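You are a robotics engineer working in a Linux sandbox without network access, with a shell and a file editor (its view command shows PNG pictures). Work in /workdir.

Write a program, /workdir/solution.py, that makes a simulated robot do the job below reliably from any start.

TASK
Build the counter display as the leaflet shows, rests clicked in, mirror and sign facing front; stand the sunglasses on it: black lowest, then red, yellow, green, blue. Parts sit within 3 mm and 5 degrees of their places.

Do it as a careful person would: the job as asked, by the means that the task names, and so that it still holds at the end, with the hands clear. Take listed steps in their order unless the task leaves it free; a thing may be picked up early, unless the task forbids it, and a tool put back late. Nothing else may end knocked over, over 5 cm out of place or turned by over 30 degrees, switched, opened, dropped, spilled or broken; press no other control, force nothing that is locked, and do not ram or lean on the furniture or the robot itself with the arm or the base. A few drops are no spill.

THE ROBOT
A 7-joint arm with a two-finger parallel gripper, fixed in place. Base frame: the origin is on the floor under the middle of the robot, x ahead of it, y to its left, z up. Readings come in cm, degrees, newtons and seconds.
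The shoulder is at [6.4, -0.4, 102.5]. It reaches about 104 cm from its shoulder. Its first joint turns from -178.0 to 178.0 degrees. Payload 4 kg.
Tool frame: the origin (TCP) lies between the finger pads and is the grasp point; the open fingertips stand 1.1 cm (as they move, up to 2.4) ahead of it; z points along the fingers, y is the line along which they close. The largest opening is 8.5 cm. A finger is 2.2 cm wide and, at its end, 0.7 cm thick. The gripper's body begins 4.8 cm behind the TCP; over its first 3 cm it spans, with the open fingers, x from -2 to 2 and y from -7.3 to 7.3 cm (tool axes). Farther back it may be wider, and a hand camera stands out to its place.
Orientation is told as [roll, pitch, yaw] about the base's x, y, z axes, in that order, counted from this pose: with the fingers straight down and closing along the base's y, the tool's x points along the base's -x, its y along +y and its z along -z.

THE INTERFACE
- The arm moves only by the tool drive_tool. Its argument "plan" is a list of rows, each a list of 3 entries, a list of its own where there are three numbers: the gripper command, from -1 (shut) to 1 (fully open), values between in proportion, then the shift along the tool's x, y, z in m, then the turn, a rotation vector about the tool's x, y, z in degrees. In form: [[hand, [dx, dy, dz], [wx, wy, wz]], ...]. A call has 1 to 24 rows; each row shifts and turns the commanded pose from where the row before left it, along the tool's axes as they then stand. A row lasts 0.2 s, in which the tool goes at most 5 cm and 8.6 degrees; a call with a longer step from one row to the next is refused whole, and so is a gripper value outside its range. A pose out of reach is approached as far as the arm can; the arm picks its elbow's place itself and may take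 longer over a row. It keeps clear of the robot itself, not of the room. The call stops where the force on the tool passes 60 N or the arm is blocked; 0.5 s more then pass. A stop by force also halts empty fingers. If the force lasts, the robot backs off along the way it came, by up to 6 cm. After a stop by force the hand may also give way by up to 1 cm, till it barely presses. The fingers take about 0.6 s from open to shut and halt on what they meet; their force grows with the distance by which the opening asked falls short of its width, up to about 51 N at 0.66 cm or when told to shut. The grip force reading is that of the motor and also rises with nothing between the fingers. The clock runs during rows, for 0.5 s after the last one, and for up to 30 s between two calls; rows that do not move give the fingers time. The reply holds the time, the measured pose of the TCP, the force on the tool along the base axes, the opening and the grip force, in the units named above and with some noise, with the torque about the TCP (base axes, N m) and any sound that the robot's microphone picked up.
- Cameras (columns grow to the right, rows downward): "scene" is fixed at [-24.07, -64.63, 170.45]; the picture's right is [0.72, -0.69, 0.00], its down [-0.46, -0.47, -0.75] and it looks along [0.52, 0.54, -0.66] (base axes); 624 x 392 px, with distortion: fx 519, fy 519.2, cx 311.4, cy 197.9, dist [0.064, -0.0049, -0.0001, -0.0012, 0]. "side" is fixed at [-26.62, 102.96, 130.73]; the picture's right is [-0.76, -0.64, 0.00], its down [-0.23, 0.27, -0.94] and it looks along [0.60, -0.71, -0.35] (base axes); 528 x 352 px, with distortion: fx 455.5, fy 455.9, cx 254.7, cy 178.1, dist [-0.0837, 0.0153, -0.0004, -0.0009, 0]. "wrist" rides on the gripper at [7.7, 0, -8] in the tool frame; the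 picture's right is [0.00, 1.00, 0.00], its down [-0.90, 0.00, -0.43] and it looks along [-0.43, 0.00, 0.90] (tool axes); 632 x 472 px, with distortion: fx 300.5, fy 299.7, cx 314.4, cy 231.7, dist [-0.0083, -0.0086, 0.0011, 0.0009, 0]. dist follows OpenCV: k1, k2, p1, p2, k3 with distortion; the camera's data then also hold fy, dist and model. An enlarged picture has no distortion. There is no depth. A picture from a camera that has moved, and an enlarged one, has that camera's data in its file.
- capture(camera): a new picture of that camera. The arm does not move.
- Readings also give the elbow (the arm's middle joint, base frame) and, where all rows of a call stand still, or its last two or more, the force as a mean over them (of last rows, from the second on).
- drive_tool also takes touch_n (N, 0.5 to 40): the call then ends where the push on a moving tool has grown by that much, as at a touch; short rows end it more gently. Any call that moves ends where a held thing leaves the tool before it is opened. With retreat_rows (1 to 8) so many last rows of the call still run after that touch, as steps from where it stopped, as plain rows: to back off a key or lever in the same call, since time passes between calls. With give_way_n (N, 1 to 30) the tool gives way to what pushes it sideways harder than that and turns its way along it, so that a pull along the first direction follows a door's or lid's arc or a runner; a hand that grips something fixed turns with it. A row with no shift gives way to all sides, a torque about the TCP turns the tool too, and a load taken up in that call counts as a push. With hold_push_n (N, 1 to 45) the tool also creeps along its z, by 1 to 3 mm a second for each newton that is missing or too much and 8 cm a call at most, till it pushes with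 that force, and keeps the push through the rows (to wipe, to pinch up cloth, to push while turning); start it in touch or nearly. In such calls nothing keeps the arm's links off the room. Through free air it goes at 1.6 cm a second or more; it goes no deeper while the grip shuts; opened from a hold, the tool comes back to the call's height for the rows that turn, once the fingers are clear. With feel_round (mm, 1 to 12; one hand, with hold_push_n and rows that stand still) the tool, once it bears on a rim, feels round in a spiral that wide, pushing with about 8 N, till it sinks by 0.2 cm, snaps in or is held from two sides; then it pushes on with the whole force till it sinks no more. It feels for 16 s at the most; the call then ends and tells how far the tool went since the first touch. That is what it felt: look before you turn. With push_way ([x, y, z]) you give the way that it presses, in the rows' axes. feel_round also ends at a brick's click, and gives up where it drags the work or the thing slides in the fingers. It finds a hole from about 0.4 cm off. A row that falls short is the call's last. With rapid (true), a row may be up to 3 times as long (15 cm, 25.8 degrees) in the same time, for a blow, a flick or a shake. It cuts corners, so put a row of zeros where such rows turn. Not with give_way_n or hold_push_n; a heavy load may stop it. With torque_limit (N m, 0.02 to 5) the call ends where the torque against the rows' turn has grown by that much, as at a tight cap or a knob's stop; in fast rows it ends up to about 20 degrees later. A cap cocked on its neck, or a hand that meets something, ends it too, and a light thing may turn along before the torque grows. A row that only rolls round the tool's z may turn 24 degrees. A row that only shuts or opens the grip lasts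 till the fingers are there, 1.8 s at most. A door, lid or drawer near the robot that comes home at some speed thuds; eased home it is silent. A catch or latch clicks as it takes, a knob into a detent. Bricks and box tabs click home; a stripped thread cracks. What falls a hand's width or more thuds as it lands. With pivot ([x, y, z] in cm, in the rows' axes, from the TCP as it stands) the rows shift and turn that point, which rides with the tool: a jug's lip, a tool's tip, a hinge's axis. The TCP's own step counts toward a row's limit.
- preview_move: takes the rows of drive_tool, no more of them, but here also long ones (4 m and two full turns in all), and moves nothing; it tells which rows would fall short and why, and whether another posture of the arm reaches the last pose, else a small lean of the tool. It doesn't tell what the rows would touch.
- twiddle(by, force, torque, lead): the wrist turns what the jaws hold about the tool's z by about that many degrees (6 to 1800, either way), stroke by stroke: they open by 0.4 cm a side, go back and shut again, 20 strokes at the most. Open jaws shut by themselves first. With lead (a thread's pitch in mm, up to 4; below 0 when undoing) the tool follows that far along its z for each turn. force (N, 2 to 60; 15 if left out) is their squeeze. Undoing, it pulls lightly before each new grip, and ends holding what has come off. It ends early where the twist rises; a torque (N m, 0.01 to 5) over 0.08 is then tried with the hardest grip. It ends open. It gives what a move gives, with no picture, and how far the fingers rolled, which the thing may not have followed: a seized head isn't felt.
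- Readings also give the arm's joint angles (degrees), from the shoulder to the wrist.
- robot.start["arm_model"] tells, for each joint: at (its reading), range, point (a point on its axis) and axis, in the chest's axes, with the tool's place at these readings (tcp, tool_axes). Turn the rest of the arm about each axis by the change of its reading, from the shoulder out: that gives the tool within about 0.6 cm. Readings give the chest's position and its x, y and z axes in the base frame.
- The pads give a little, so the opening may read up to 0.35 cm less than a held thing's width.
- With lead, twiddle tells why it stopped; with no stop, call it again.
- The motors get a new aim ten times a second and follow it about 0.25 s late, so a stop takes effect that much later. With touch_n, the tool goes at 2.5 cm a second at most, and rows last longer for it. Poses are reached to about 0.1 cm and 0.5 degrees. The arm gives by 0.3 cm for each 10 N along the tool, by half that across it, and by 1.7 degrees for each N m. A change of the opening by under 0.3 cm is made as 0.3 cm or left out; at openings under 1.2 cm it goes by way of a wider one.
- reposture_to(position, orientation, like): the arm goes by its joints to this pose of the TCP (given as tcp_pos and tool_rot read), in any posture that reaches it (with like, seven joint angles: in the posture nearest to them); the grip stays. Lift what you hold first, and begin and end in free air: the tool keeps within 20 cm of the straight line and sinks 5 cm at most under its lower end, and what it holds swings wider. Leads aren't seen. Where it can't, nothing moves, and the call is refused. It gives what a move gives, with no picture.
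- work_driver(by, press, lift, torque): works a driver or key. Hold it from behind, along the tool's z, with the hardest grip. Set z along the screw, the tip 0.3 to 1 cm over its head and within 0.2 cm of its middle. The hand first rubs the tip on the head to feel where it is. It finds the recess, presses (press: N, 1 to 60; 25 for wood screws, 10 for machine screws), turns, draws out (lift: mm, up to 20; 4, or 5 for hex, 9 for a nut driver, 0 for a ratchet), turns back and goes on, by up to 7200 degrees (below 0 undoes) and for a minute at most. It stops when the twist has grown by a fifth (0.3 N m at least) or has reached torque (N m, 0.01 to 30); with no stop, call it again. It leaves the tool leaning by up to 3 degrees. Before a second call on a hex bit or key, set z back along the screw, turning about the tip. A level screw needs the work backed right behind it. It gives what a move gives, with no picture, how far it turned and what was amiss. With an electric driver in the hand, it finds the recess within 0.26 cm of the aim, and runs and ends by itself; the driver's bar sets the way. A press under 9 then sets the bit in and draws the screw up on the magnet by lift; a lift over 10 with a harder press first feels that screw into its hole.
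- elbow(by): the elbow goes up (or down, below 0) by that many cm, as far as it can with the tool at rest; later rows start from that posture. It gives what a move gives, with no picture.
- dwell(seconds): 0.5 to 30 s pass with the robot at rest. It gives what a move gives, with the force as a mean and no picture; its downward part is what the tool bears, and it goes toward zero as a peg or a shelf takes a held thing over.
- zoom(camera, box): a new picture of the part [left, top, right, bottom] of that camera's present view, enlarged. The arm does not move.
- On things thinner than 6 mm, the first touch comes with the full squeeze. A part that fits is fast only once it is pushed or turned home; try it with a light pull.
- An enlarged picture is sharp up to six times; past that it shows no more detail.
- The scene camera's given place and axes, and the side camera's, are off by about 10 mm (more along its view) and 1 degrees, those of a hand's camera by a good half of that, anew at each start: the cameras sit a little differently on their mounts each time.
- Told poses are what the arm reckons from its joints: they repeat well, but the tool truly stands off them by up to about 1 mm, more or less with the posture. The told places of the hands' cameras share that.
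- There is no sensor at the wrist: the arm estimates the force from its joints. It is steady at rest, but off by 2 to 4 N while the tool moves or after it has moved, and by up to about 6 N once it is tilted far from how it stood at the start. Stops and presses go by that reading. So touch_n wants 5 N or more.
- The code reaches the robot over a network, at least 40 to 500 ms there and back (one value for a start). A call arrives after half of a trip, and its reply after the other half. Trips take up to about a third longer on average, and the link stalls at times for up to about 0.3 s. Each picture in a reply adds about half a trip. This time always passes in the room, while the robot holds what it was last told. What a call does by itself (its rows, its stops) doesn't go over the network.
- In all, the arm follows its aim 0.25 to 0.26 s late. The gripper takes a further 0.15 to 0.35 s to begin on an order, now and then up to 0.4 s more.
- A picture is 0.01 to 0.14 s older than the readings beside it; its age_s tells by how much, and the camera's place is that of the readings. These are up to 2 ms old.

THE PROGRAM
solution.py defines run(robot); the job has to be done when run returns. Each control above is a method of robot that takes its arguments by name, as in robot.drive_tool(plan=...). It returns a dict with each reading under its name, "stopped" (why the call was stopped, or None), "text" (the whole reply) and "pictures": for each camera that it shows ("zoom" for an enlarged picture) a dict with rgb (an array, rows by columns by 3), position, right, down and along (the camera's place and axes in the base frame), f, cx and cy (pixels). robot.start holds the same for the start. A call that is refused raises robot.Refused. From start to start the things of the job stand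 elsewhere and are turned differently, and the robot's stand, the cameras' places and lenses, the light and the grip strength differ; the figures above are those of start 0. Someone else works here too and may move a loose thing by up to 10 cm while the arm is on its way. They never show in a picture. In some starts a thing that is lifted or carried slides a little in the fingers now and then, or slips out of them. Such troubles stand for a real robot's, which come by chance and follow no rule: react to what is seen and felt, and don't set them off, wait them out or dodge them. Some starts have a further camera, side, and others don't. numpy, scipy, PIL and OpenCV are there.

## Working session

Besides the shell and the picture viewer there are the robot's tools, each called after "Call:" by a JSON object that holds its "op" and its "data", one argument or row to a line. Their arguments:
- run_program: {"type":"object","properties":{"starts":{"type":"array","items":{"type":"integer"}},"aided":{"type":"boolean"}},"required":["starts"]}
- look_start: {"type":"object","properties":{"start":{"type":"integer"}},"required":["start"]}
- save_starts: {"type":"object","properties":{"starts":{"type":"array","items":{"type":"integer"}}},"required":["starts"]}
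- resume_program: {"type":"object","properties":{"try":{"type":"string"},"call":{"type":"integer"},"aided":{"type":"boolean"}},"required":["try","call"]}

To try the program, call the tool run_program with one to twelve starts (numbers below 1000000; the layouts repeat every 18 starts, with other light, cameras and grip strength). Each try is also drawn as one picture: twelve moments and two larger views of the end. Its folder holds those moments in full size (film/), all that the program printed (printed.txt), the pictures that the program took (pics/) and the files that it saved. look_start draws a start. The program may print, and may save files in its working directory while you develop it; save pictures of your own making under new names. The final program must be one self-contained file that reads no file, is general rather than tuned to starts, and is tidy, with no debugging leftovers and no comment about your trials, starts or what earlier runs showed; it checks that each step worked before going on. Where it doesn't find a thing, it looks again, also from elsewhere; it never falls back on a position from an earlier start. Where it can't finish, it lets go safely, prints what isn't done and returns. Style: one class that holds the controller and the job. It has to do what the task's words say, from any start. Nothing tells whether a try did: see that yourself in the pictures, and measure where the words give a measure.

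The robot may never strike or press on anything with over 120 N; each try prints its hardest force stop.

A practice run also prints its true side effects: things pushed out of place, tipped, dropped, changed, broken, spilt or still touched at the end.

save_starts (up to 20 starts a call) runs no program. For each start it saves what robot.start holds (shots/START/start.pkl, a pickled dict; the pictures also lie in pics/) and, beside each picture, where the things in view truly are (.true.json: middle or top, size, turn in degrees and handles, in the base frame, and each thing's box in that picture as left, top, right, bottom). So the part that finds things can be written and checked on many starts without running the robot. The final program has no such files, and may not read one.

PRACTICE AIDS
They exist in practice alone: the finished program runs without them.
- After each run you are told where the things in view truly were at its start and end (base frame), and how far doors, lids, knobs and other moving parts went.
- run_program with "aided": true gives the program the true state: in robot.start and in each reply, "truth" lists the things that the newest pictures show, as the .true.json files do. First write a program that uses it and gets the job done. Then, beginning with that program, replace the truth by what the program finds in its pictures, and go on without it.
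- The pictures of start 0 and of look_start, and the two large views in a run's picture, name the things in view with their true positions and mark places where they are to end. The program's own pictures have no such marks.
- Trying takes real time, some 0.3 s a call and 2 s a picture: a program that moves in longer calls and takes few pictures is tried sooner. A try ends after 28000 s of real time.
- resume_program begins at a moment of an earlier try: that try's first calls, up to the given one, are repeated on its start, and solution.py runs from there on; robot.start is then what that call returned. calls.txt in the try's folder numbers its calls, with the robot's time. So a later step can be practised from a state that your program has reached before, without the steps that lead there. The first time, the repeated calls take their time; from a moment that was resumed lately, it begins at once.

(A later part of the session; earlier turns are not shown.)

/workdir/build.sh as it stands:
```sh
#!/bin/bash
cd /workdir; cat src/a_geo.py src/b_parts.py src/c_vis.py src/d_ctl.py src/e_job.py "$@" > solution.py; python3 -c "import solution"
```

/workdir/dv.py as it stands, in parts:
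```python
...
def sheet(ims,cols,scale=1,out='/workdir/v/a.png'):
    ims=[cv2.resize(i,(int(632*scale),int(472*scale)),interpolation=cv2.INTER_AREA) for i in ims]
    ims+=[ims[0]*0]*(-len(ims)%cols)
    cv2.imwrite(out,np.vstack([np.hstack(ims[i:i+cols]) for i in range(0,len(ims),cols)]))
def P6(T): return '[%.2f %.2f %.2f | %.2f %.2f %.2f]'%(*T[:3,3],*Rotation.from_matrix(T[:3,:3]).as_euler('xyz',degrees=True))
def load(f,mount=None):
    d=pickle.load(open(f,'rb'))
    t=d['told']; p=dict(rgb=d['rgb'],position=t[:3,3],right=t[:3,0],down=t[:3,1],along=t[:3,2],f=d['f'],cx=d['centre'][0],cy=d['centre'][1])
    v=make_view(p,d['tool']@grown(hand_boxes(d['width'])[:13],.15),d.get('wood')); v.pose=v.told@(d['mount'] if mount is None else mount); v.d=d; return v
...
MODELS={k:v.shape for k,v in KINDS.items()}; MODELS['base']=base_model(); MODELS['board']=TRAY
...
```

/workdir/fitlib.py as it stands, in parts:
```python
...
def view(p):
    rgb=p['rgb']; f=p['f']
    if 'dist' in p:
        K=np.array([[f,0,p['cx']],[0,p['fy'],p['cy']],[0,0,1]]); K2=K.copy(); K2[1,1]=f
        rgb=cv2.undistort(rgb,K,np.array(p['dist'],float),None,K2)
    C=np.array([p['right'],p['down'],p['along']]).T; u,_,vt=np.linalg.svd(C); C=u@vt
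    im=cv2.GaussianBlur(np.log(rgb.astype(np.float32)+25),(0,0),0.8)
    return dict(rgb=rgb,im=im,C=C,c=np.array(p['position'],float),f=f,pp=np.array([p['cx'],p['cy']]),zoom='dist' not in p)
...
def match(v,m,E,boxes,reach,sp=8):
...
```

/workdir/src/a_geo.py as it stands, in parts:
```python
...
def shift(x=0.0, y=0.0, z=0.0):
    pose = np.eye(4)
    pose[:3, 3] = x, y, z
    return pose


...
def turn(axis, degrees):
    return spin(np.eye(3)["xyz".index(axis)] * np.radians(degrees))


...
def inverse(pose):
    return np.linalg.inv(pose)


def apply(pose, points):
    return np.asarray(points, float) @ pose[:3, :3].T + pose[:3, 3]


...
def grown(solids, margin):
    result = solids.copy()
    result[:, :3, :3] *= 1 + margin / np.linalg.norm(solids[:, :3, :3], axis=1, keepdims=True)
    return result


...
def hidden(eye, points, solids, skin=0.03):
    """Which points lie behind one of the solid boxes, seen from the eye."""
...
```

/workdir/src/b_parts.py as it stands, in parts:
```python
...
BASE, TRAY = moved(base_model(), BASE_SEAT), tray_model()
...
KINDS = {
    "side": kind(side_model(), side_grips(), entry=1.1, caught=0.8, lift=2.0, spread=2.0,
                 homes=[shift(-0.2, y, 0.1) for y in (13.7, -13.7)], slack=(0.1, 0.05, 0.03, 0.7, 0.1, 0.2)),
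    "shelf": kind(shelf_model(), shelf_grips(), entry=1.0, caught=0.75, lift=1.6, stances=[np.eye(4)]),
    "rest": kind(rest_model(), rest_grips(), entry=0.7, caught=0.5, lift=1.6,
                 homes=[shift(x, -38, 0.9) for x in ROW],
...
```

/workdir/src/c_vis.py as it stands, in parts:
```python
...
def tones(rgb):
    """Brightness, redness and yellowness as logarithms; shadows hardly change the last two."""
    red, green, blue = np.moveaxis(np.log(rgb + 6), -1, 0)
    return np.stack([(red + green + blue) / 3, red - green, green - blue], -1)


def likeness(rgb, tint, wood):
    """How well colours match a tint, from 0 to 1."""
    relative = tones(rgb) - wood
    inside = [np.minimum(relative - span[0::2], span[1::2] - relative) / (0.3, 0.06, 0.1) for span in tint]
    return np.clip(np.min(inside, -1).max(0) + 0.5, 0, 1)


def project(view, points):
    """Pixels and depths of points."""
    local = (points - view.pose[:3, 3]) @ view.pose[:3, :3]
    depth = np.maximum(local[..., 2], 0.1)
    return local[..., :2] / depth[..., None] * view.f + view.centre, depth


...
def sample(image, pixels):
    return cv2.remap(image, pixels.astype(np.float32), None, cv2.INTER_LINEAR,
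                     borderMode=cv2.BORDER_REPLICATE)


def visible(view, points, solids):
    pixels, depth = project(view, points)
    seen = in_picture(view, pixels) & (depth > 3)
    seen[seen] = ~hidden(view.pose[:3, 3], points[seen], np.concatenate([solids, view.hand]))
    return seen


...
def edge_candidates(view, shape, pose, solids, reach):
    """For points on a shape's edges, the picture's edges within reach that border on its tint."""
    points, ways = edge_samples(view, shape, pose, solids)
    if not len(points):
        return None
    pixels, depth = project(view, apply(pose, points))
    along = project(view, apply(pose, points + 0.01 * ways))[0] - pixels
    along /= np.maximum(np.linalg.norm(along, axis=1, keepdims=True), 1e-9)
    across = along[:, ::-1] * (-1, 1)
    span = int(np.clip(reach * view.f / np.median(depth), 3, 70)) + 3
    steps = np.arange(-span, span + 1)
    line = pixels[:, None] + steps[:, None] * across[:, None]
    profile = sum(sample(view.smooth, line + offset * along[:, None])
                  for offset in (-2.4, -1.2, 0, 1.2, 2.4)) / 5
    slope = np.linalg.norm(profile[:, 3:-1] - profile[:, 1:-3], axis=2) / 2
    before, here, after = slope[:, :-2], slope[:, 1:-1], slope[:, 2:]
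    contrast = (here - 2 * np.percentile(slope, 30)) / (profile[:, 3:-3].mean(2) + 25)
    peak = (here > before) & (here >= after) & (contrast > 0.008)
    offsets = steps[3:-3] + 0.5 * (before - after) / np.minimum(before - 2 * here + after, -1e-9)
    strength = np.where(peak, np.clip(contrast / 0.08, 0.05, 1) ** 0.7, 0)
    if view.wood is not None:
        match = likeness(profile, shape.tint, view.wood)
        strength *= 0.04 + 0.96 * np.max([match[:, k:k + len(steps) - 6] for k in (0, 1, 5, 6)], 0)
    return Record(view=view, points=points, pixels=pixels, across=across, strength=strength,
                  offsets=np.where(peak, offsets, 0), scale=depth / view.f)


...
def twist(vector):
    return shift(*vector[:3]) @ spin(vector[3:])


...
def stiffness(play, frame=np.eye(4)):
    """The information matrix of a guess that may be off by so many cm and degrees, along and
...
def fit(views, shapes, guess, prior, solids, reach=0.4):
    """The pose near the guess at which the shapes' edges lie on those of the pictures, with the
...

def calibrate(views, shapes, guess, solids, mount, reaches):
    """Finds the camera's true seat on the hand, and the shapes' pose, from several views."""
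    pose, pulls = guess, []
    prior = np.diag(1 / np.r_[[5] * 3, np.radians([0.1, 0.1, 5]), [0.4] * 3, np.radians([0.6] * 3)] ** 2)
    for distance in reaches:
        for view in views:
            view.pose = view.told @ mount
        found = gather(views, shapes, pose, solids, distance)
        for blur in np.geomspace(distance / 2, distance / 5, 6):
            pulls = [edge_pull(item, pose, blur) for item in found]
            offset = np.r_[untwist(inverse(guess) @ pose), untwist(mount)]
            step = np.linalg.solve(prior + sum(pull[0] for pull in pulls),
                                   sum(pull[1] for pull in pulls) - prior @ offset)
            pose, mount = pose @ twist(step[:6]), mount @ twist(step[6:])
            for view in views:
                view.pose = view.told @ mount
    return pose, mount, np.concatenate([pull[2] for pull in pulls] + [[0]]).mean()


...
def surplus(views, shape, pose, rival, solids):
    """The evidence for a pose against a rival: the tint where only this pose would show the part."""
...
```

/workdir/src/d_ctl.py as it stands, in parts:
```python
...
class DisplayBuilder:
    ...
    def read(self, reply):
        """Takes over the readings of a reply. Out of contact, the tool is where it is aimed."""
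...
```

View /workdir/v/a.png

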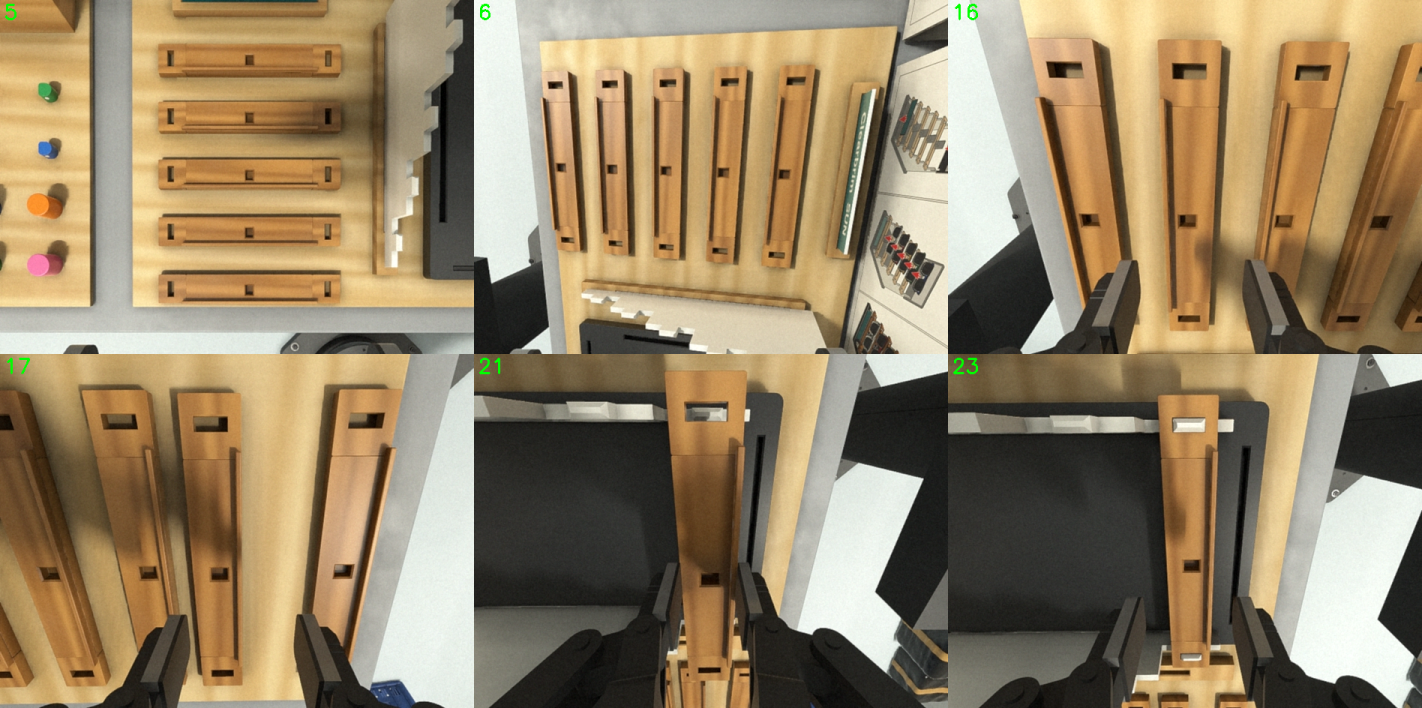

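```bash
cd /workdir && python3 - <<'EOF'
p='src/c_vis.py'; s=open(p).read()
s=s.replace('''def calibrate(views, shapes, guess, solids, mount, reaches):
    """Finds the camera's true seat on the hand, and the shapes' pose, from several views."""
    pose, pulls = guess, []
    prior = np.diag(1 / np.r_[[5] * 3, np.radians([0.1, 0.1, 5]), [0.4] * 3, np.radians([0.6] * 3)] ** 2)''','''def calibrate(views, shapes, guess, solids, mount, reaches, rise):
    """Finds the camera's true seat on the hand, and the pose of level shapes whose height is
    known to within rise, from several views."""
    pose, pulls = guess, []
    prior = np.diag(1 / np.r_[5, 5, rise, np.radians([0.01, 0.01, 5]), [0.4] * 3, np.radians([0.6] * 3)] ** 2)''')
open(p,'w').write(s)
EOF
cat > t.py <<'EOF'
exec(open('dv.py').read())
for run,ns,close,K0 in(('015_start0',range(1,8),(16,20,24),shift(50.3,7.5,74.95)),('014_start14',(1,4,5,10,11,12,13),(),shift(50.3,12.5,74.95))):
    V=[load('runs/%s/v%03d.pkl'%(run,n),np.eye(4)) for n in ns]; C=[load('runs/%s/v%03d.pkl'%(run,n)) for n in close]
    for v in V+C: v.wood=np.array([4.96,.17,.4] if close else [4.82,.2,.41])
    known=[(k,p) for k in('side','sign','mirror','glasses','rest') for p in KINDS[k].homes]
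    S=K0@np.concatenate([p@MODELS[k].solids for k,p in known]+[BASE.solids,TRAY.solids])
    for rise in(3,.003):
      for sh in([BASE],[BASE,TRAY]):
        K,m,sup=calibrate(V,[BASE],K0,S,np.eye(4),(1.6,1,.6,.3),rise); K,m,sup=calibrate(V,sh,K,S,m,(.3,.15,.1),rise); print(rise,len(sh),P6(K),P6(m),round(sup,2))
    for v in C: v.pose=v.told@m
    sh=MODELS['shelf']; lip=Record(solids=sh.solids,edges=np.array([[(-1.24,-7,z),(-1.24,7,z)] for z in(.9,1.5)]+[[(-1.5,-7,1.5),(-1.5,7,1.5)]],float),tint=sh.tint)
    for k,W in [(k,V) for k in range(5)]+list(zip((1,4,3),[[c] for c in C])):
        F=[fit(W,[sh],K@shift(-15.5+6*k,28,0)@turn('z',a),stiffness([.6,.6,.08,.3,.3,8]),S,.5) for a in(0,180)]
        L=[fit(W,[lip],f.pose,stiffness([1e-3]*6),S,.1).support for f in F]
        print(k,len(W),'sup %.2f %.2f'%(F[0].support,F[1].support),'surplus %.1f %.1f'%(surplus(W,sh,F[0].pose,F[1].pose,S),surplus(W,sh,F[1].pose,F[0].pose,S)),'lip %.2f %.2f'%tuple(L),P6(inverse(K)@F[0].pose))
EOF
python3 t.py
```

```text
3 1 [50.30 7.50 75.24 | -0.00 0.00 0.03] [0.14 -0.02 0.34 | 0.21 0.25 0.12] 0.69
3 2 [50.33 7.51 75.01 | 0.01 0.00 0.01] [0.10 -0.07 0.58 | 0.20 0.29 0.17] 0.64
0.003 1 [50.35 7.50 74.95 | -0.00 0.00 0.03] [0.15 -0.03 0.64 | 0.28 0.24 0.11] 0.7
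0.003 2 [50.34 7.51 74.95 | 0.01 0.00 0.02] [0.09 -0.09 0.64 | 0.19 0.31 0.17] 0.64
0 7 sup 0.59 0.54 surplus -14.5 0.0 lip 0.48 0.21 [-15.44 28.00 0.11 | -0.00 -0.02 -0.04]
1 7 sup 0.51 0.50 surplus 18.3 -7.7 lip 0.61 0.72 [-9.21 27.99 0.04 | 0.11 -0.03 1.78]
2 7 sup 0.64 0.64 surplus -11.6 13.4 lip 0.50 0.55 [-3.49 27.99 0.11 | -0.01 -0.00 -0.02]
3 7 sup 0.71 0.66 surplus 0.0 -3.4 lip 0.68 0.46 [2.52 27.99 0.09 | -0.00 0.07 -0.01]
4 7 sup 0.56 0.50 surplus 0.2 -14.2 lip 0.65 0.51 [8.54 27.99 0.08 | -0.04 -0.07 -0.01]
1 1 sup 0.79 0.63 surplus 0.0 0.0 lip 0.56 0.35 [-9.40 27.96 0.02 | -0.06 0.01 -0.04]
4 1 sup 0.68 0.54 surplus 43.0 -32.9 lip 0.55 0.55 [8.55 28.09 0.05 | 0.10 0.01 -0.08]
3 1 sup 0.72 0.53 surplus 42.3 -37.8 lip 0.57 0.57 [2.57 28.08 0.02 | 0.03 0.01 -0.06]
3 1 [50.28 12.65 75.05 | -0.00 0.00 0.10] [0.15 -0.24 -0.33 | 0.19 -1.03 -0.29] 0.79
3 2 [50.25 12.63 74.93 | 0.00 0.00 0.03] [0.04 -0.36 -0.28 | 0.07 -0.94 -0.11] 0.72
0.003 1 [50.28 12.64 74.95 | -0.00 0.00 0.08] [0.16 -0.26 -0.24 | 0.20 -1.04 -0.28] 0.79
0.003 2 [50.25 12.63 74.95 | 0.00 0.00 0.03] [0.02 -0.36 -0.31 | 0.06 -0.93 -0.11] 0.72
0 7 sup 0.68 0.58 surplus -25.9 0.0 lip 0.59 0.40 [-15.55 28.01 -0.00 | -0.01 0.10 -0.01]
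1 7 sup 0.70 0.62 surplus 1.2 0.0 lip 0.60 0.36 [-9.52 28.00 0.02 | -0.05 0.07 -0.17]
2 7 sup 0.71 0.67 surplus 0.0 0.0 lip 0.60 0.37 [-3.52 28.00 -0.01 | -0.02 -0.01 -0.01]
3 7 sup 0.66 0.64 surplus 0.0 14.4 lip 0.64 0.56 [2.52 27.99 -0.02 | -0.02 0.01 -0.01]
4 7 sup 0.68 0.70 surplus 0.0 -11.6 lip 0.58 0.55 [8.50 27.98 0.03 | -0.03 -0.06 -0.01]
```

```bash
cd /workdir && python3 - <<'EOF'
p='src/c_vis.py'; s=open(p).read()
s=s.replace('''        strength *= 0.04 + 0.96 * np.max([match[:, k:k + len(steps) - 6] for k in (0, 1, 5, 6)], 0)
''','''        left, right = np.maximum(match[:, :-6], match[:, 1:-5]), np.maximum(match[:, 5:-1], match[:, 6:])
        eye, aside = view.pose[:3, 3], across @ view.pose[:3, :2].T * (2 * depth / view.f)[:, None]
        body = [hidden(eye, 2 * (apply(pose, points) + way) - eye, pose @ shape.solids, 0)[:, None]
                for way in (-aside, aside)]
        outline = np.where(body[0], left * (1 - 0.75 * right), right * (1 - 0.75 * left))
        strength *= 0.04 + 0.96 * np.where(body[0] == body[1], np.maximum(left, right), outline)
''')
open(p,'w').write(s)
EOF
cat >> t.py <<'EOF'
    if close:
        ims=[]
        for v in(V[4],V[5],C[0]): ims.append(cv2.cvtColor((likeness(v.smooth,sh.tint,v.wood)*255).astype(np.uint8),cv2.COLOR_GRAY2BGR))
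        sheet(ims,3,.75)
EOF
python3 t.py | grep -v '^3 [12] \['
```

```text
0.003 1 [50.35 7.50 74.95 | -0.00 0.00 0.03] [0.15 -0.03 0.64 | 0.27 0.24 0.11] 0.7
0.003 2 [50.34 7.51 74.95 | 0.01 0.00 0.02] [0.09 -0.09 0.64 | 0.19 0.30 0.17] 0.64
0 7 sup 0.55 0.50 surplus -14.4 0.0 lip 0.48 0.18 [-15.45 28.00 0.11 | -0.00 -0.02 -0.04]
1 7 sup 0.45 0.47 surplus 21.4 -8.3 lip 0.56 0.70 [-9.22 27.99 0.02 | 0.11 -0.03 1.84]
2 7 sup 0.62 0.62 surplus -10.1 13.4 lip 0.49 0.54 [-3.48 27.99 0.10 | -0.00 -0.02 -0.01]
3 7 sup 0.67 0.59 surplus 0.0 -3.4 lip 0.67 0.42 [2.52 27.99 0.09 | 0.00 0.05 -0.01]
4 7 sup 0.53 0.47 surplus 0.0 -16.2 lip 0.63 0.48 [8.53 27.99 0.08 | -0.02 -0.08 0.01]
1 1 sup 0.77 0.60 surplus 0.0 0.0 lip 0.56 0.33 [-9.40 27.96 0.02 | -0.06 0.01 -0.04]
4 1 sup 0.65 0.42 surplus 32.5 -16.3 lip 0.55 0.30 [8.55 28.09 0.05 | 0.10 0.01 -0.08]
3 1 sup 0.71 0.44 surplus 32.3 -21.9 lip 0.57 0.34 [2.57 28.08 0.02 | 0.03 0.01 -0.06]
0.003 1 [50.28 12.64 74.95 | -0.00 0.00 0.08] [0.16 -0.26 -0.24 | 0.20 -1.04 -0.28] 0.79
0.003 2 [50.25 12.63 74.95 | 0.00 0.00 0.03] [0.02 -0.36 -0.31 | 0.06 -0.93 -0.11] 0.72
0 7 sup 0.63 0.55 surplus -20.7 0.0 lip 0.57 0.40 [-15.53 28.01 0.01 | -0.02 0.04 -0.06]
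1 7 sup 0.62 0.54 surplus 2.6 0.0 lip 0.59 0.34 [-9.51 28.00 0.01 | -0.04 0.05 -0.14]
2 7 sup 0.66 0.62 surplus 0.0 0.0 lip 0.60 0.29 [-3.52 28.00 -0.01 | -0.02 -0.01 -0.01]
3 7 sup 0.62 0.61 surplus 0.0 16.4 lip 0.62 0.50 [2.51 27.99 -0.01 | -0.02 0.01 0.00]
4 7 sup 0.67 0.69 surplus 0.0 -12.0 lip 0.57 0.54 [8.49 27.98 0.04 | -0.03 -0.06 -0.02]
```

View /workdir/v/a.png

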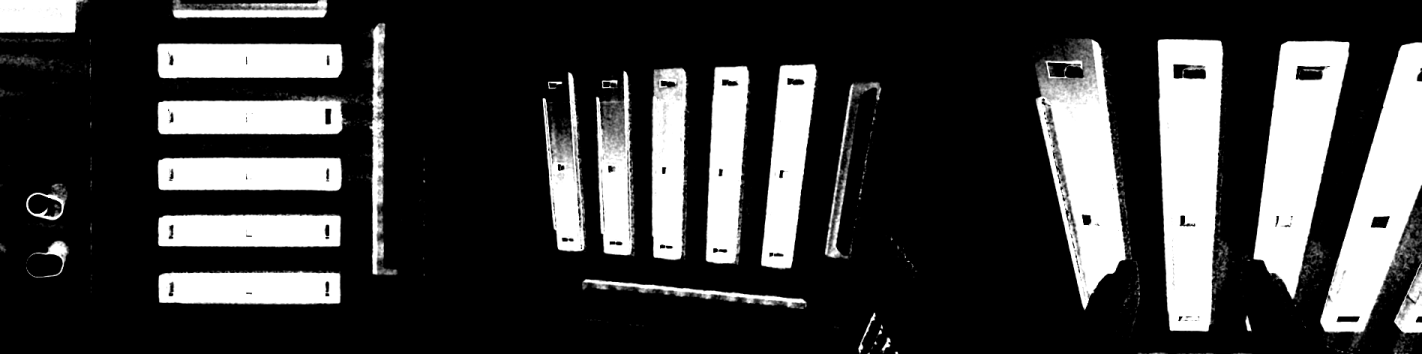

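```bash
cd /workdir && python3 - <<'EOF'
p='src/c_vis.py'; s=open(p).read()
s=s.replace('''    """Brightness, redness and yellowness as logarithms; shadows hardly change the last two."""''','''    """Brightness, redness and yellowness as logarithms. Shadows hardly change the last two, and
    highlights on wood hardly change the redness."""''')
s=s.replace("red - green, green - blue], -1)","red - 1.5 * green + 0.5 * blue, green - blue], -1)").replace("(0.3, 0.06, 0.1)","(0.3, 0.04, 0.1)")
open(p,'w').write(s)
EOF
cat > tn.py <<'EOF'
exec(open('dv.py').read())
rng=np.random.default_rng(0)
for run,ns,K,m in(('015_start0',range(1,8),shift(50.34,7.51,74.95),[.09,-.09,.64,.19,.3,.17]),('014_start14',(1,4,5,10,11,12,13),shift(50.25,12.63,74.95),[.02,-.36,-.31,.06,-.93,-.11])):
    V=[load('runs/%s/v%03d.pkl'%(run,n),twist(np.r_[m[:3],np.radians(m[3:])])) for n in ns]
    homes=[(k,p) for k in('side','sign','mirror','glasses') for p in KINDS[k].homes]+[('rest',p) for p in KINDS['rest'].homes[1:]]+[('shelf',shift(-15.5+6*k,28,0)) for k in range(5)]+[('base',shift(0,0,1.6)),('board',np.eye(4))]
    S=np.concatenate([K@p@MODELS[k].solids for k,p in homes])
    def tn(P,S):
        out=[]
        for v in V:
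            s=visible(v,P,S)
            if s.any(): out.append(tones(sample(v.smooth,project(v,P[s])[0][None])[0]))
        return np.concatenate(out)
    P=apply(K,np.c_[rng.uniform(-17,16,3000),rng.uniform(-40,40,3000),np.zeros(3000)]); T=tn(P,grown(S,.01)@shift()); wood=np.median(T,0); print('wood',wood,np.percentile(T-wood,[3,15,85,97],axis=0).T.ravel())
    R={}
    for i,(k,p) in enumerate(homes[:-1]):
        m=MODELS[k]; So=np.concatenate([K@q@MODELS[kk].solids for j,(kk,q) in enumerate(homes) if j!=i])
        if k=='glasses': e=m.edges[(m.edges[...,2]>4.5).all(1)].mean(1); P=e*(0,1,1)+np.c_[.0135*e[:,1]**2-.35,0*e[:,0],0*e[:,0]-.25]; k+=str(i)
        elif k=='mirror': P=np.c_[np.zeros(50),np.linspace(-9,9,50),np.full(50,10.85)]
        else: P=np.concatenate([apply(b,rng.uniform(-.6,.6,(60,3))) for b in m.solids])
        R.setdefault(k,[]).append(tn(apply(K@p,P),So)-wood)
    for k in R: print(k,np.percentile(np.concatenate(R[k]),[3,15,85,97],axis=0).T.ravel())
EOF
python3 tn.py
```

```text
wood [ 5.01 -0.02  0.38] [-0.83 -0.39  0.2   0.3  -0.03 -0.01  0.02  0.04 -0.09 -0.05  0.05  0.1 ]
side [-0.22 -0.1   0.32  0.45 -0.01 -0.01  0.02  0.02 -0.3  -0.27 -0.2  -0.18]
sign [-0.38 -0.19  0.12  0.22 -0.28 -0.17 -0.08 -0.05 -0.29 -0.26 -0.2  -0.18]
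mirror [-0.95 -0.89 -0.8  -0.76 -0.1  -0.02  0.02  0.04 -0.45 -0.33 -0.17 -0.14]
glasses4 [-1.26 -0.9  -0.53  0.15  0.37  0.82  1.12  1.17 -0.3  -0.2  -0.1  -0.07]
glasses5 [-0.89 -0.65 -0.45 -0.41 -1.13 -1.09 -0.7  -0.59  0.14  0.18  0.26  0.3 ]
glasses6 [-0.6  -0.45  0.07  0.26 -0.18 -0.15  0.1   0.13 -0.96 -0.95 -0.56 -0.39]
glasses7 [-1.4  -1.36 -0.95 -0.77 -0.04 -0.02  0.04  0.07 -0.3  -0.26  0.05  0.11]
glasses8 [-0.39 -0.27 -0.12 -0.1  -0.7  -0.59 -0.29 -0.23  0.59  0.7   1.35  1.58]
rest [-1.62 -1.31 -0.61 -0.36 -0.02 -0.01  0.05  0.08 -0.33 -0.32 -0.07  0.  ]
shelf [-1.12 -0.48 -0.04  0.09  0.05  0.06  0.11  0.13 -0.03  0.04  0.24  0.36]
base [-0.95 -0.91 -0.74 -0.68 -0.04 -0.02  0.01  0.03 -0.35 -0.34 -0.31 -0.3 ]
wood [ 4.85 -0.    0.41] [-0.84 -0.42  0.17  0.29 -0.02 -0.01  0.02  0.05 -0.15 -0.05  0.05  0.09]
side [-0.2  -0.09  0.42  0.55 -0.01 -0.01  0.02  0.03 -0.3  -0.29 -0.21 -0.19]
sign [-0.75 -0.56  0.05  0.24 -0.69 -0.55 -0.12 -0.09 -0.3  -0.27 -0.22 -0.19]
mirror [-1.   -0.99 -0.94 -0.93 -0.08 -0.03  0.02  0.02 -0.42 -0.34 -0.19 -0.15]
glasses4 [-0.97 -0.77 -0.58 -0.01  0.55  0.62  1.22  1.29 -0.3  -0.19 -0.02  0.06]
glasses5 [-0.72 -0.58  0.04  0.32 -1.28 -1.22 -0.35 -0.09 -0.24 -0.09  0.26  0.27]
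glasses6 [-0.56 -0.46 -0.36 -0.32 -0.22 -0.19  0.06  0.1  -1.   -0.99 -0.71 -0.65]
glasses7 [-1.56 -1.43 -1.15 -0.8  -0.02 -0.    0.03  0.06 -0.28 -0.2   0.03  0.09]
glasses8 [-0.64 -0.53 -0.12 -0.1  -0.92 -0.8  -0.28 -0.27  0.63  0.68  1.82  2.05]
rest [-1.66 -1.47 -0.53 -0.27 -0.01 -0.    0.06  0.08 -0.34 -0.33 -0.06 -0.01]
shelf [-0.75 -0.33 -0.03  0.09  0.06  0.08  0.12  0.14 -0.09  0.01  0.21  0.27]
base [-1.   -0.94 -0.64 -0.49 -0.02 -0.01  0.01  0.01 -0.34 -0.34 -0.32 -0.32]
```

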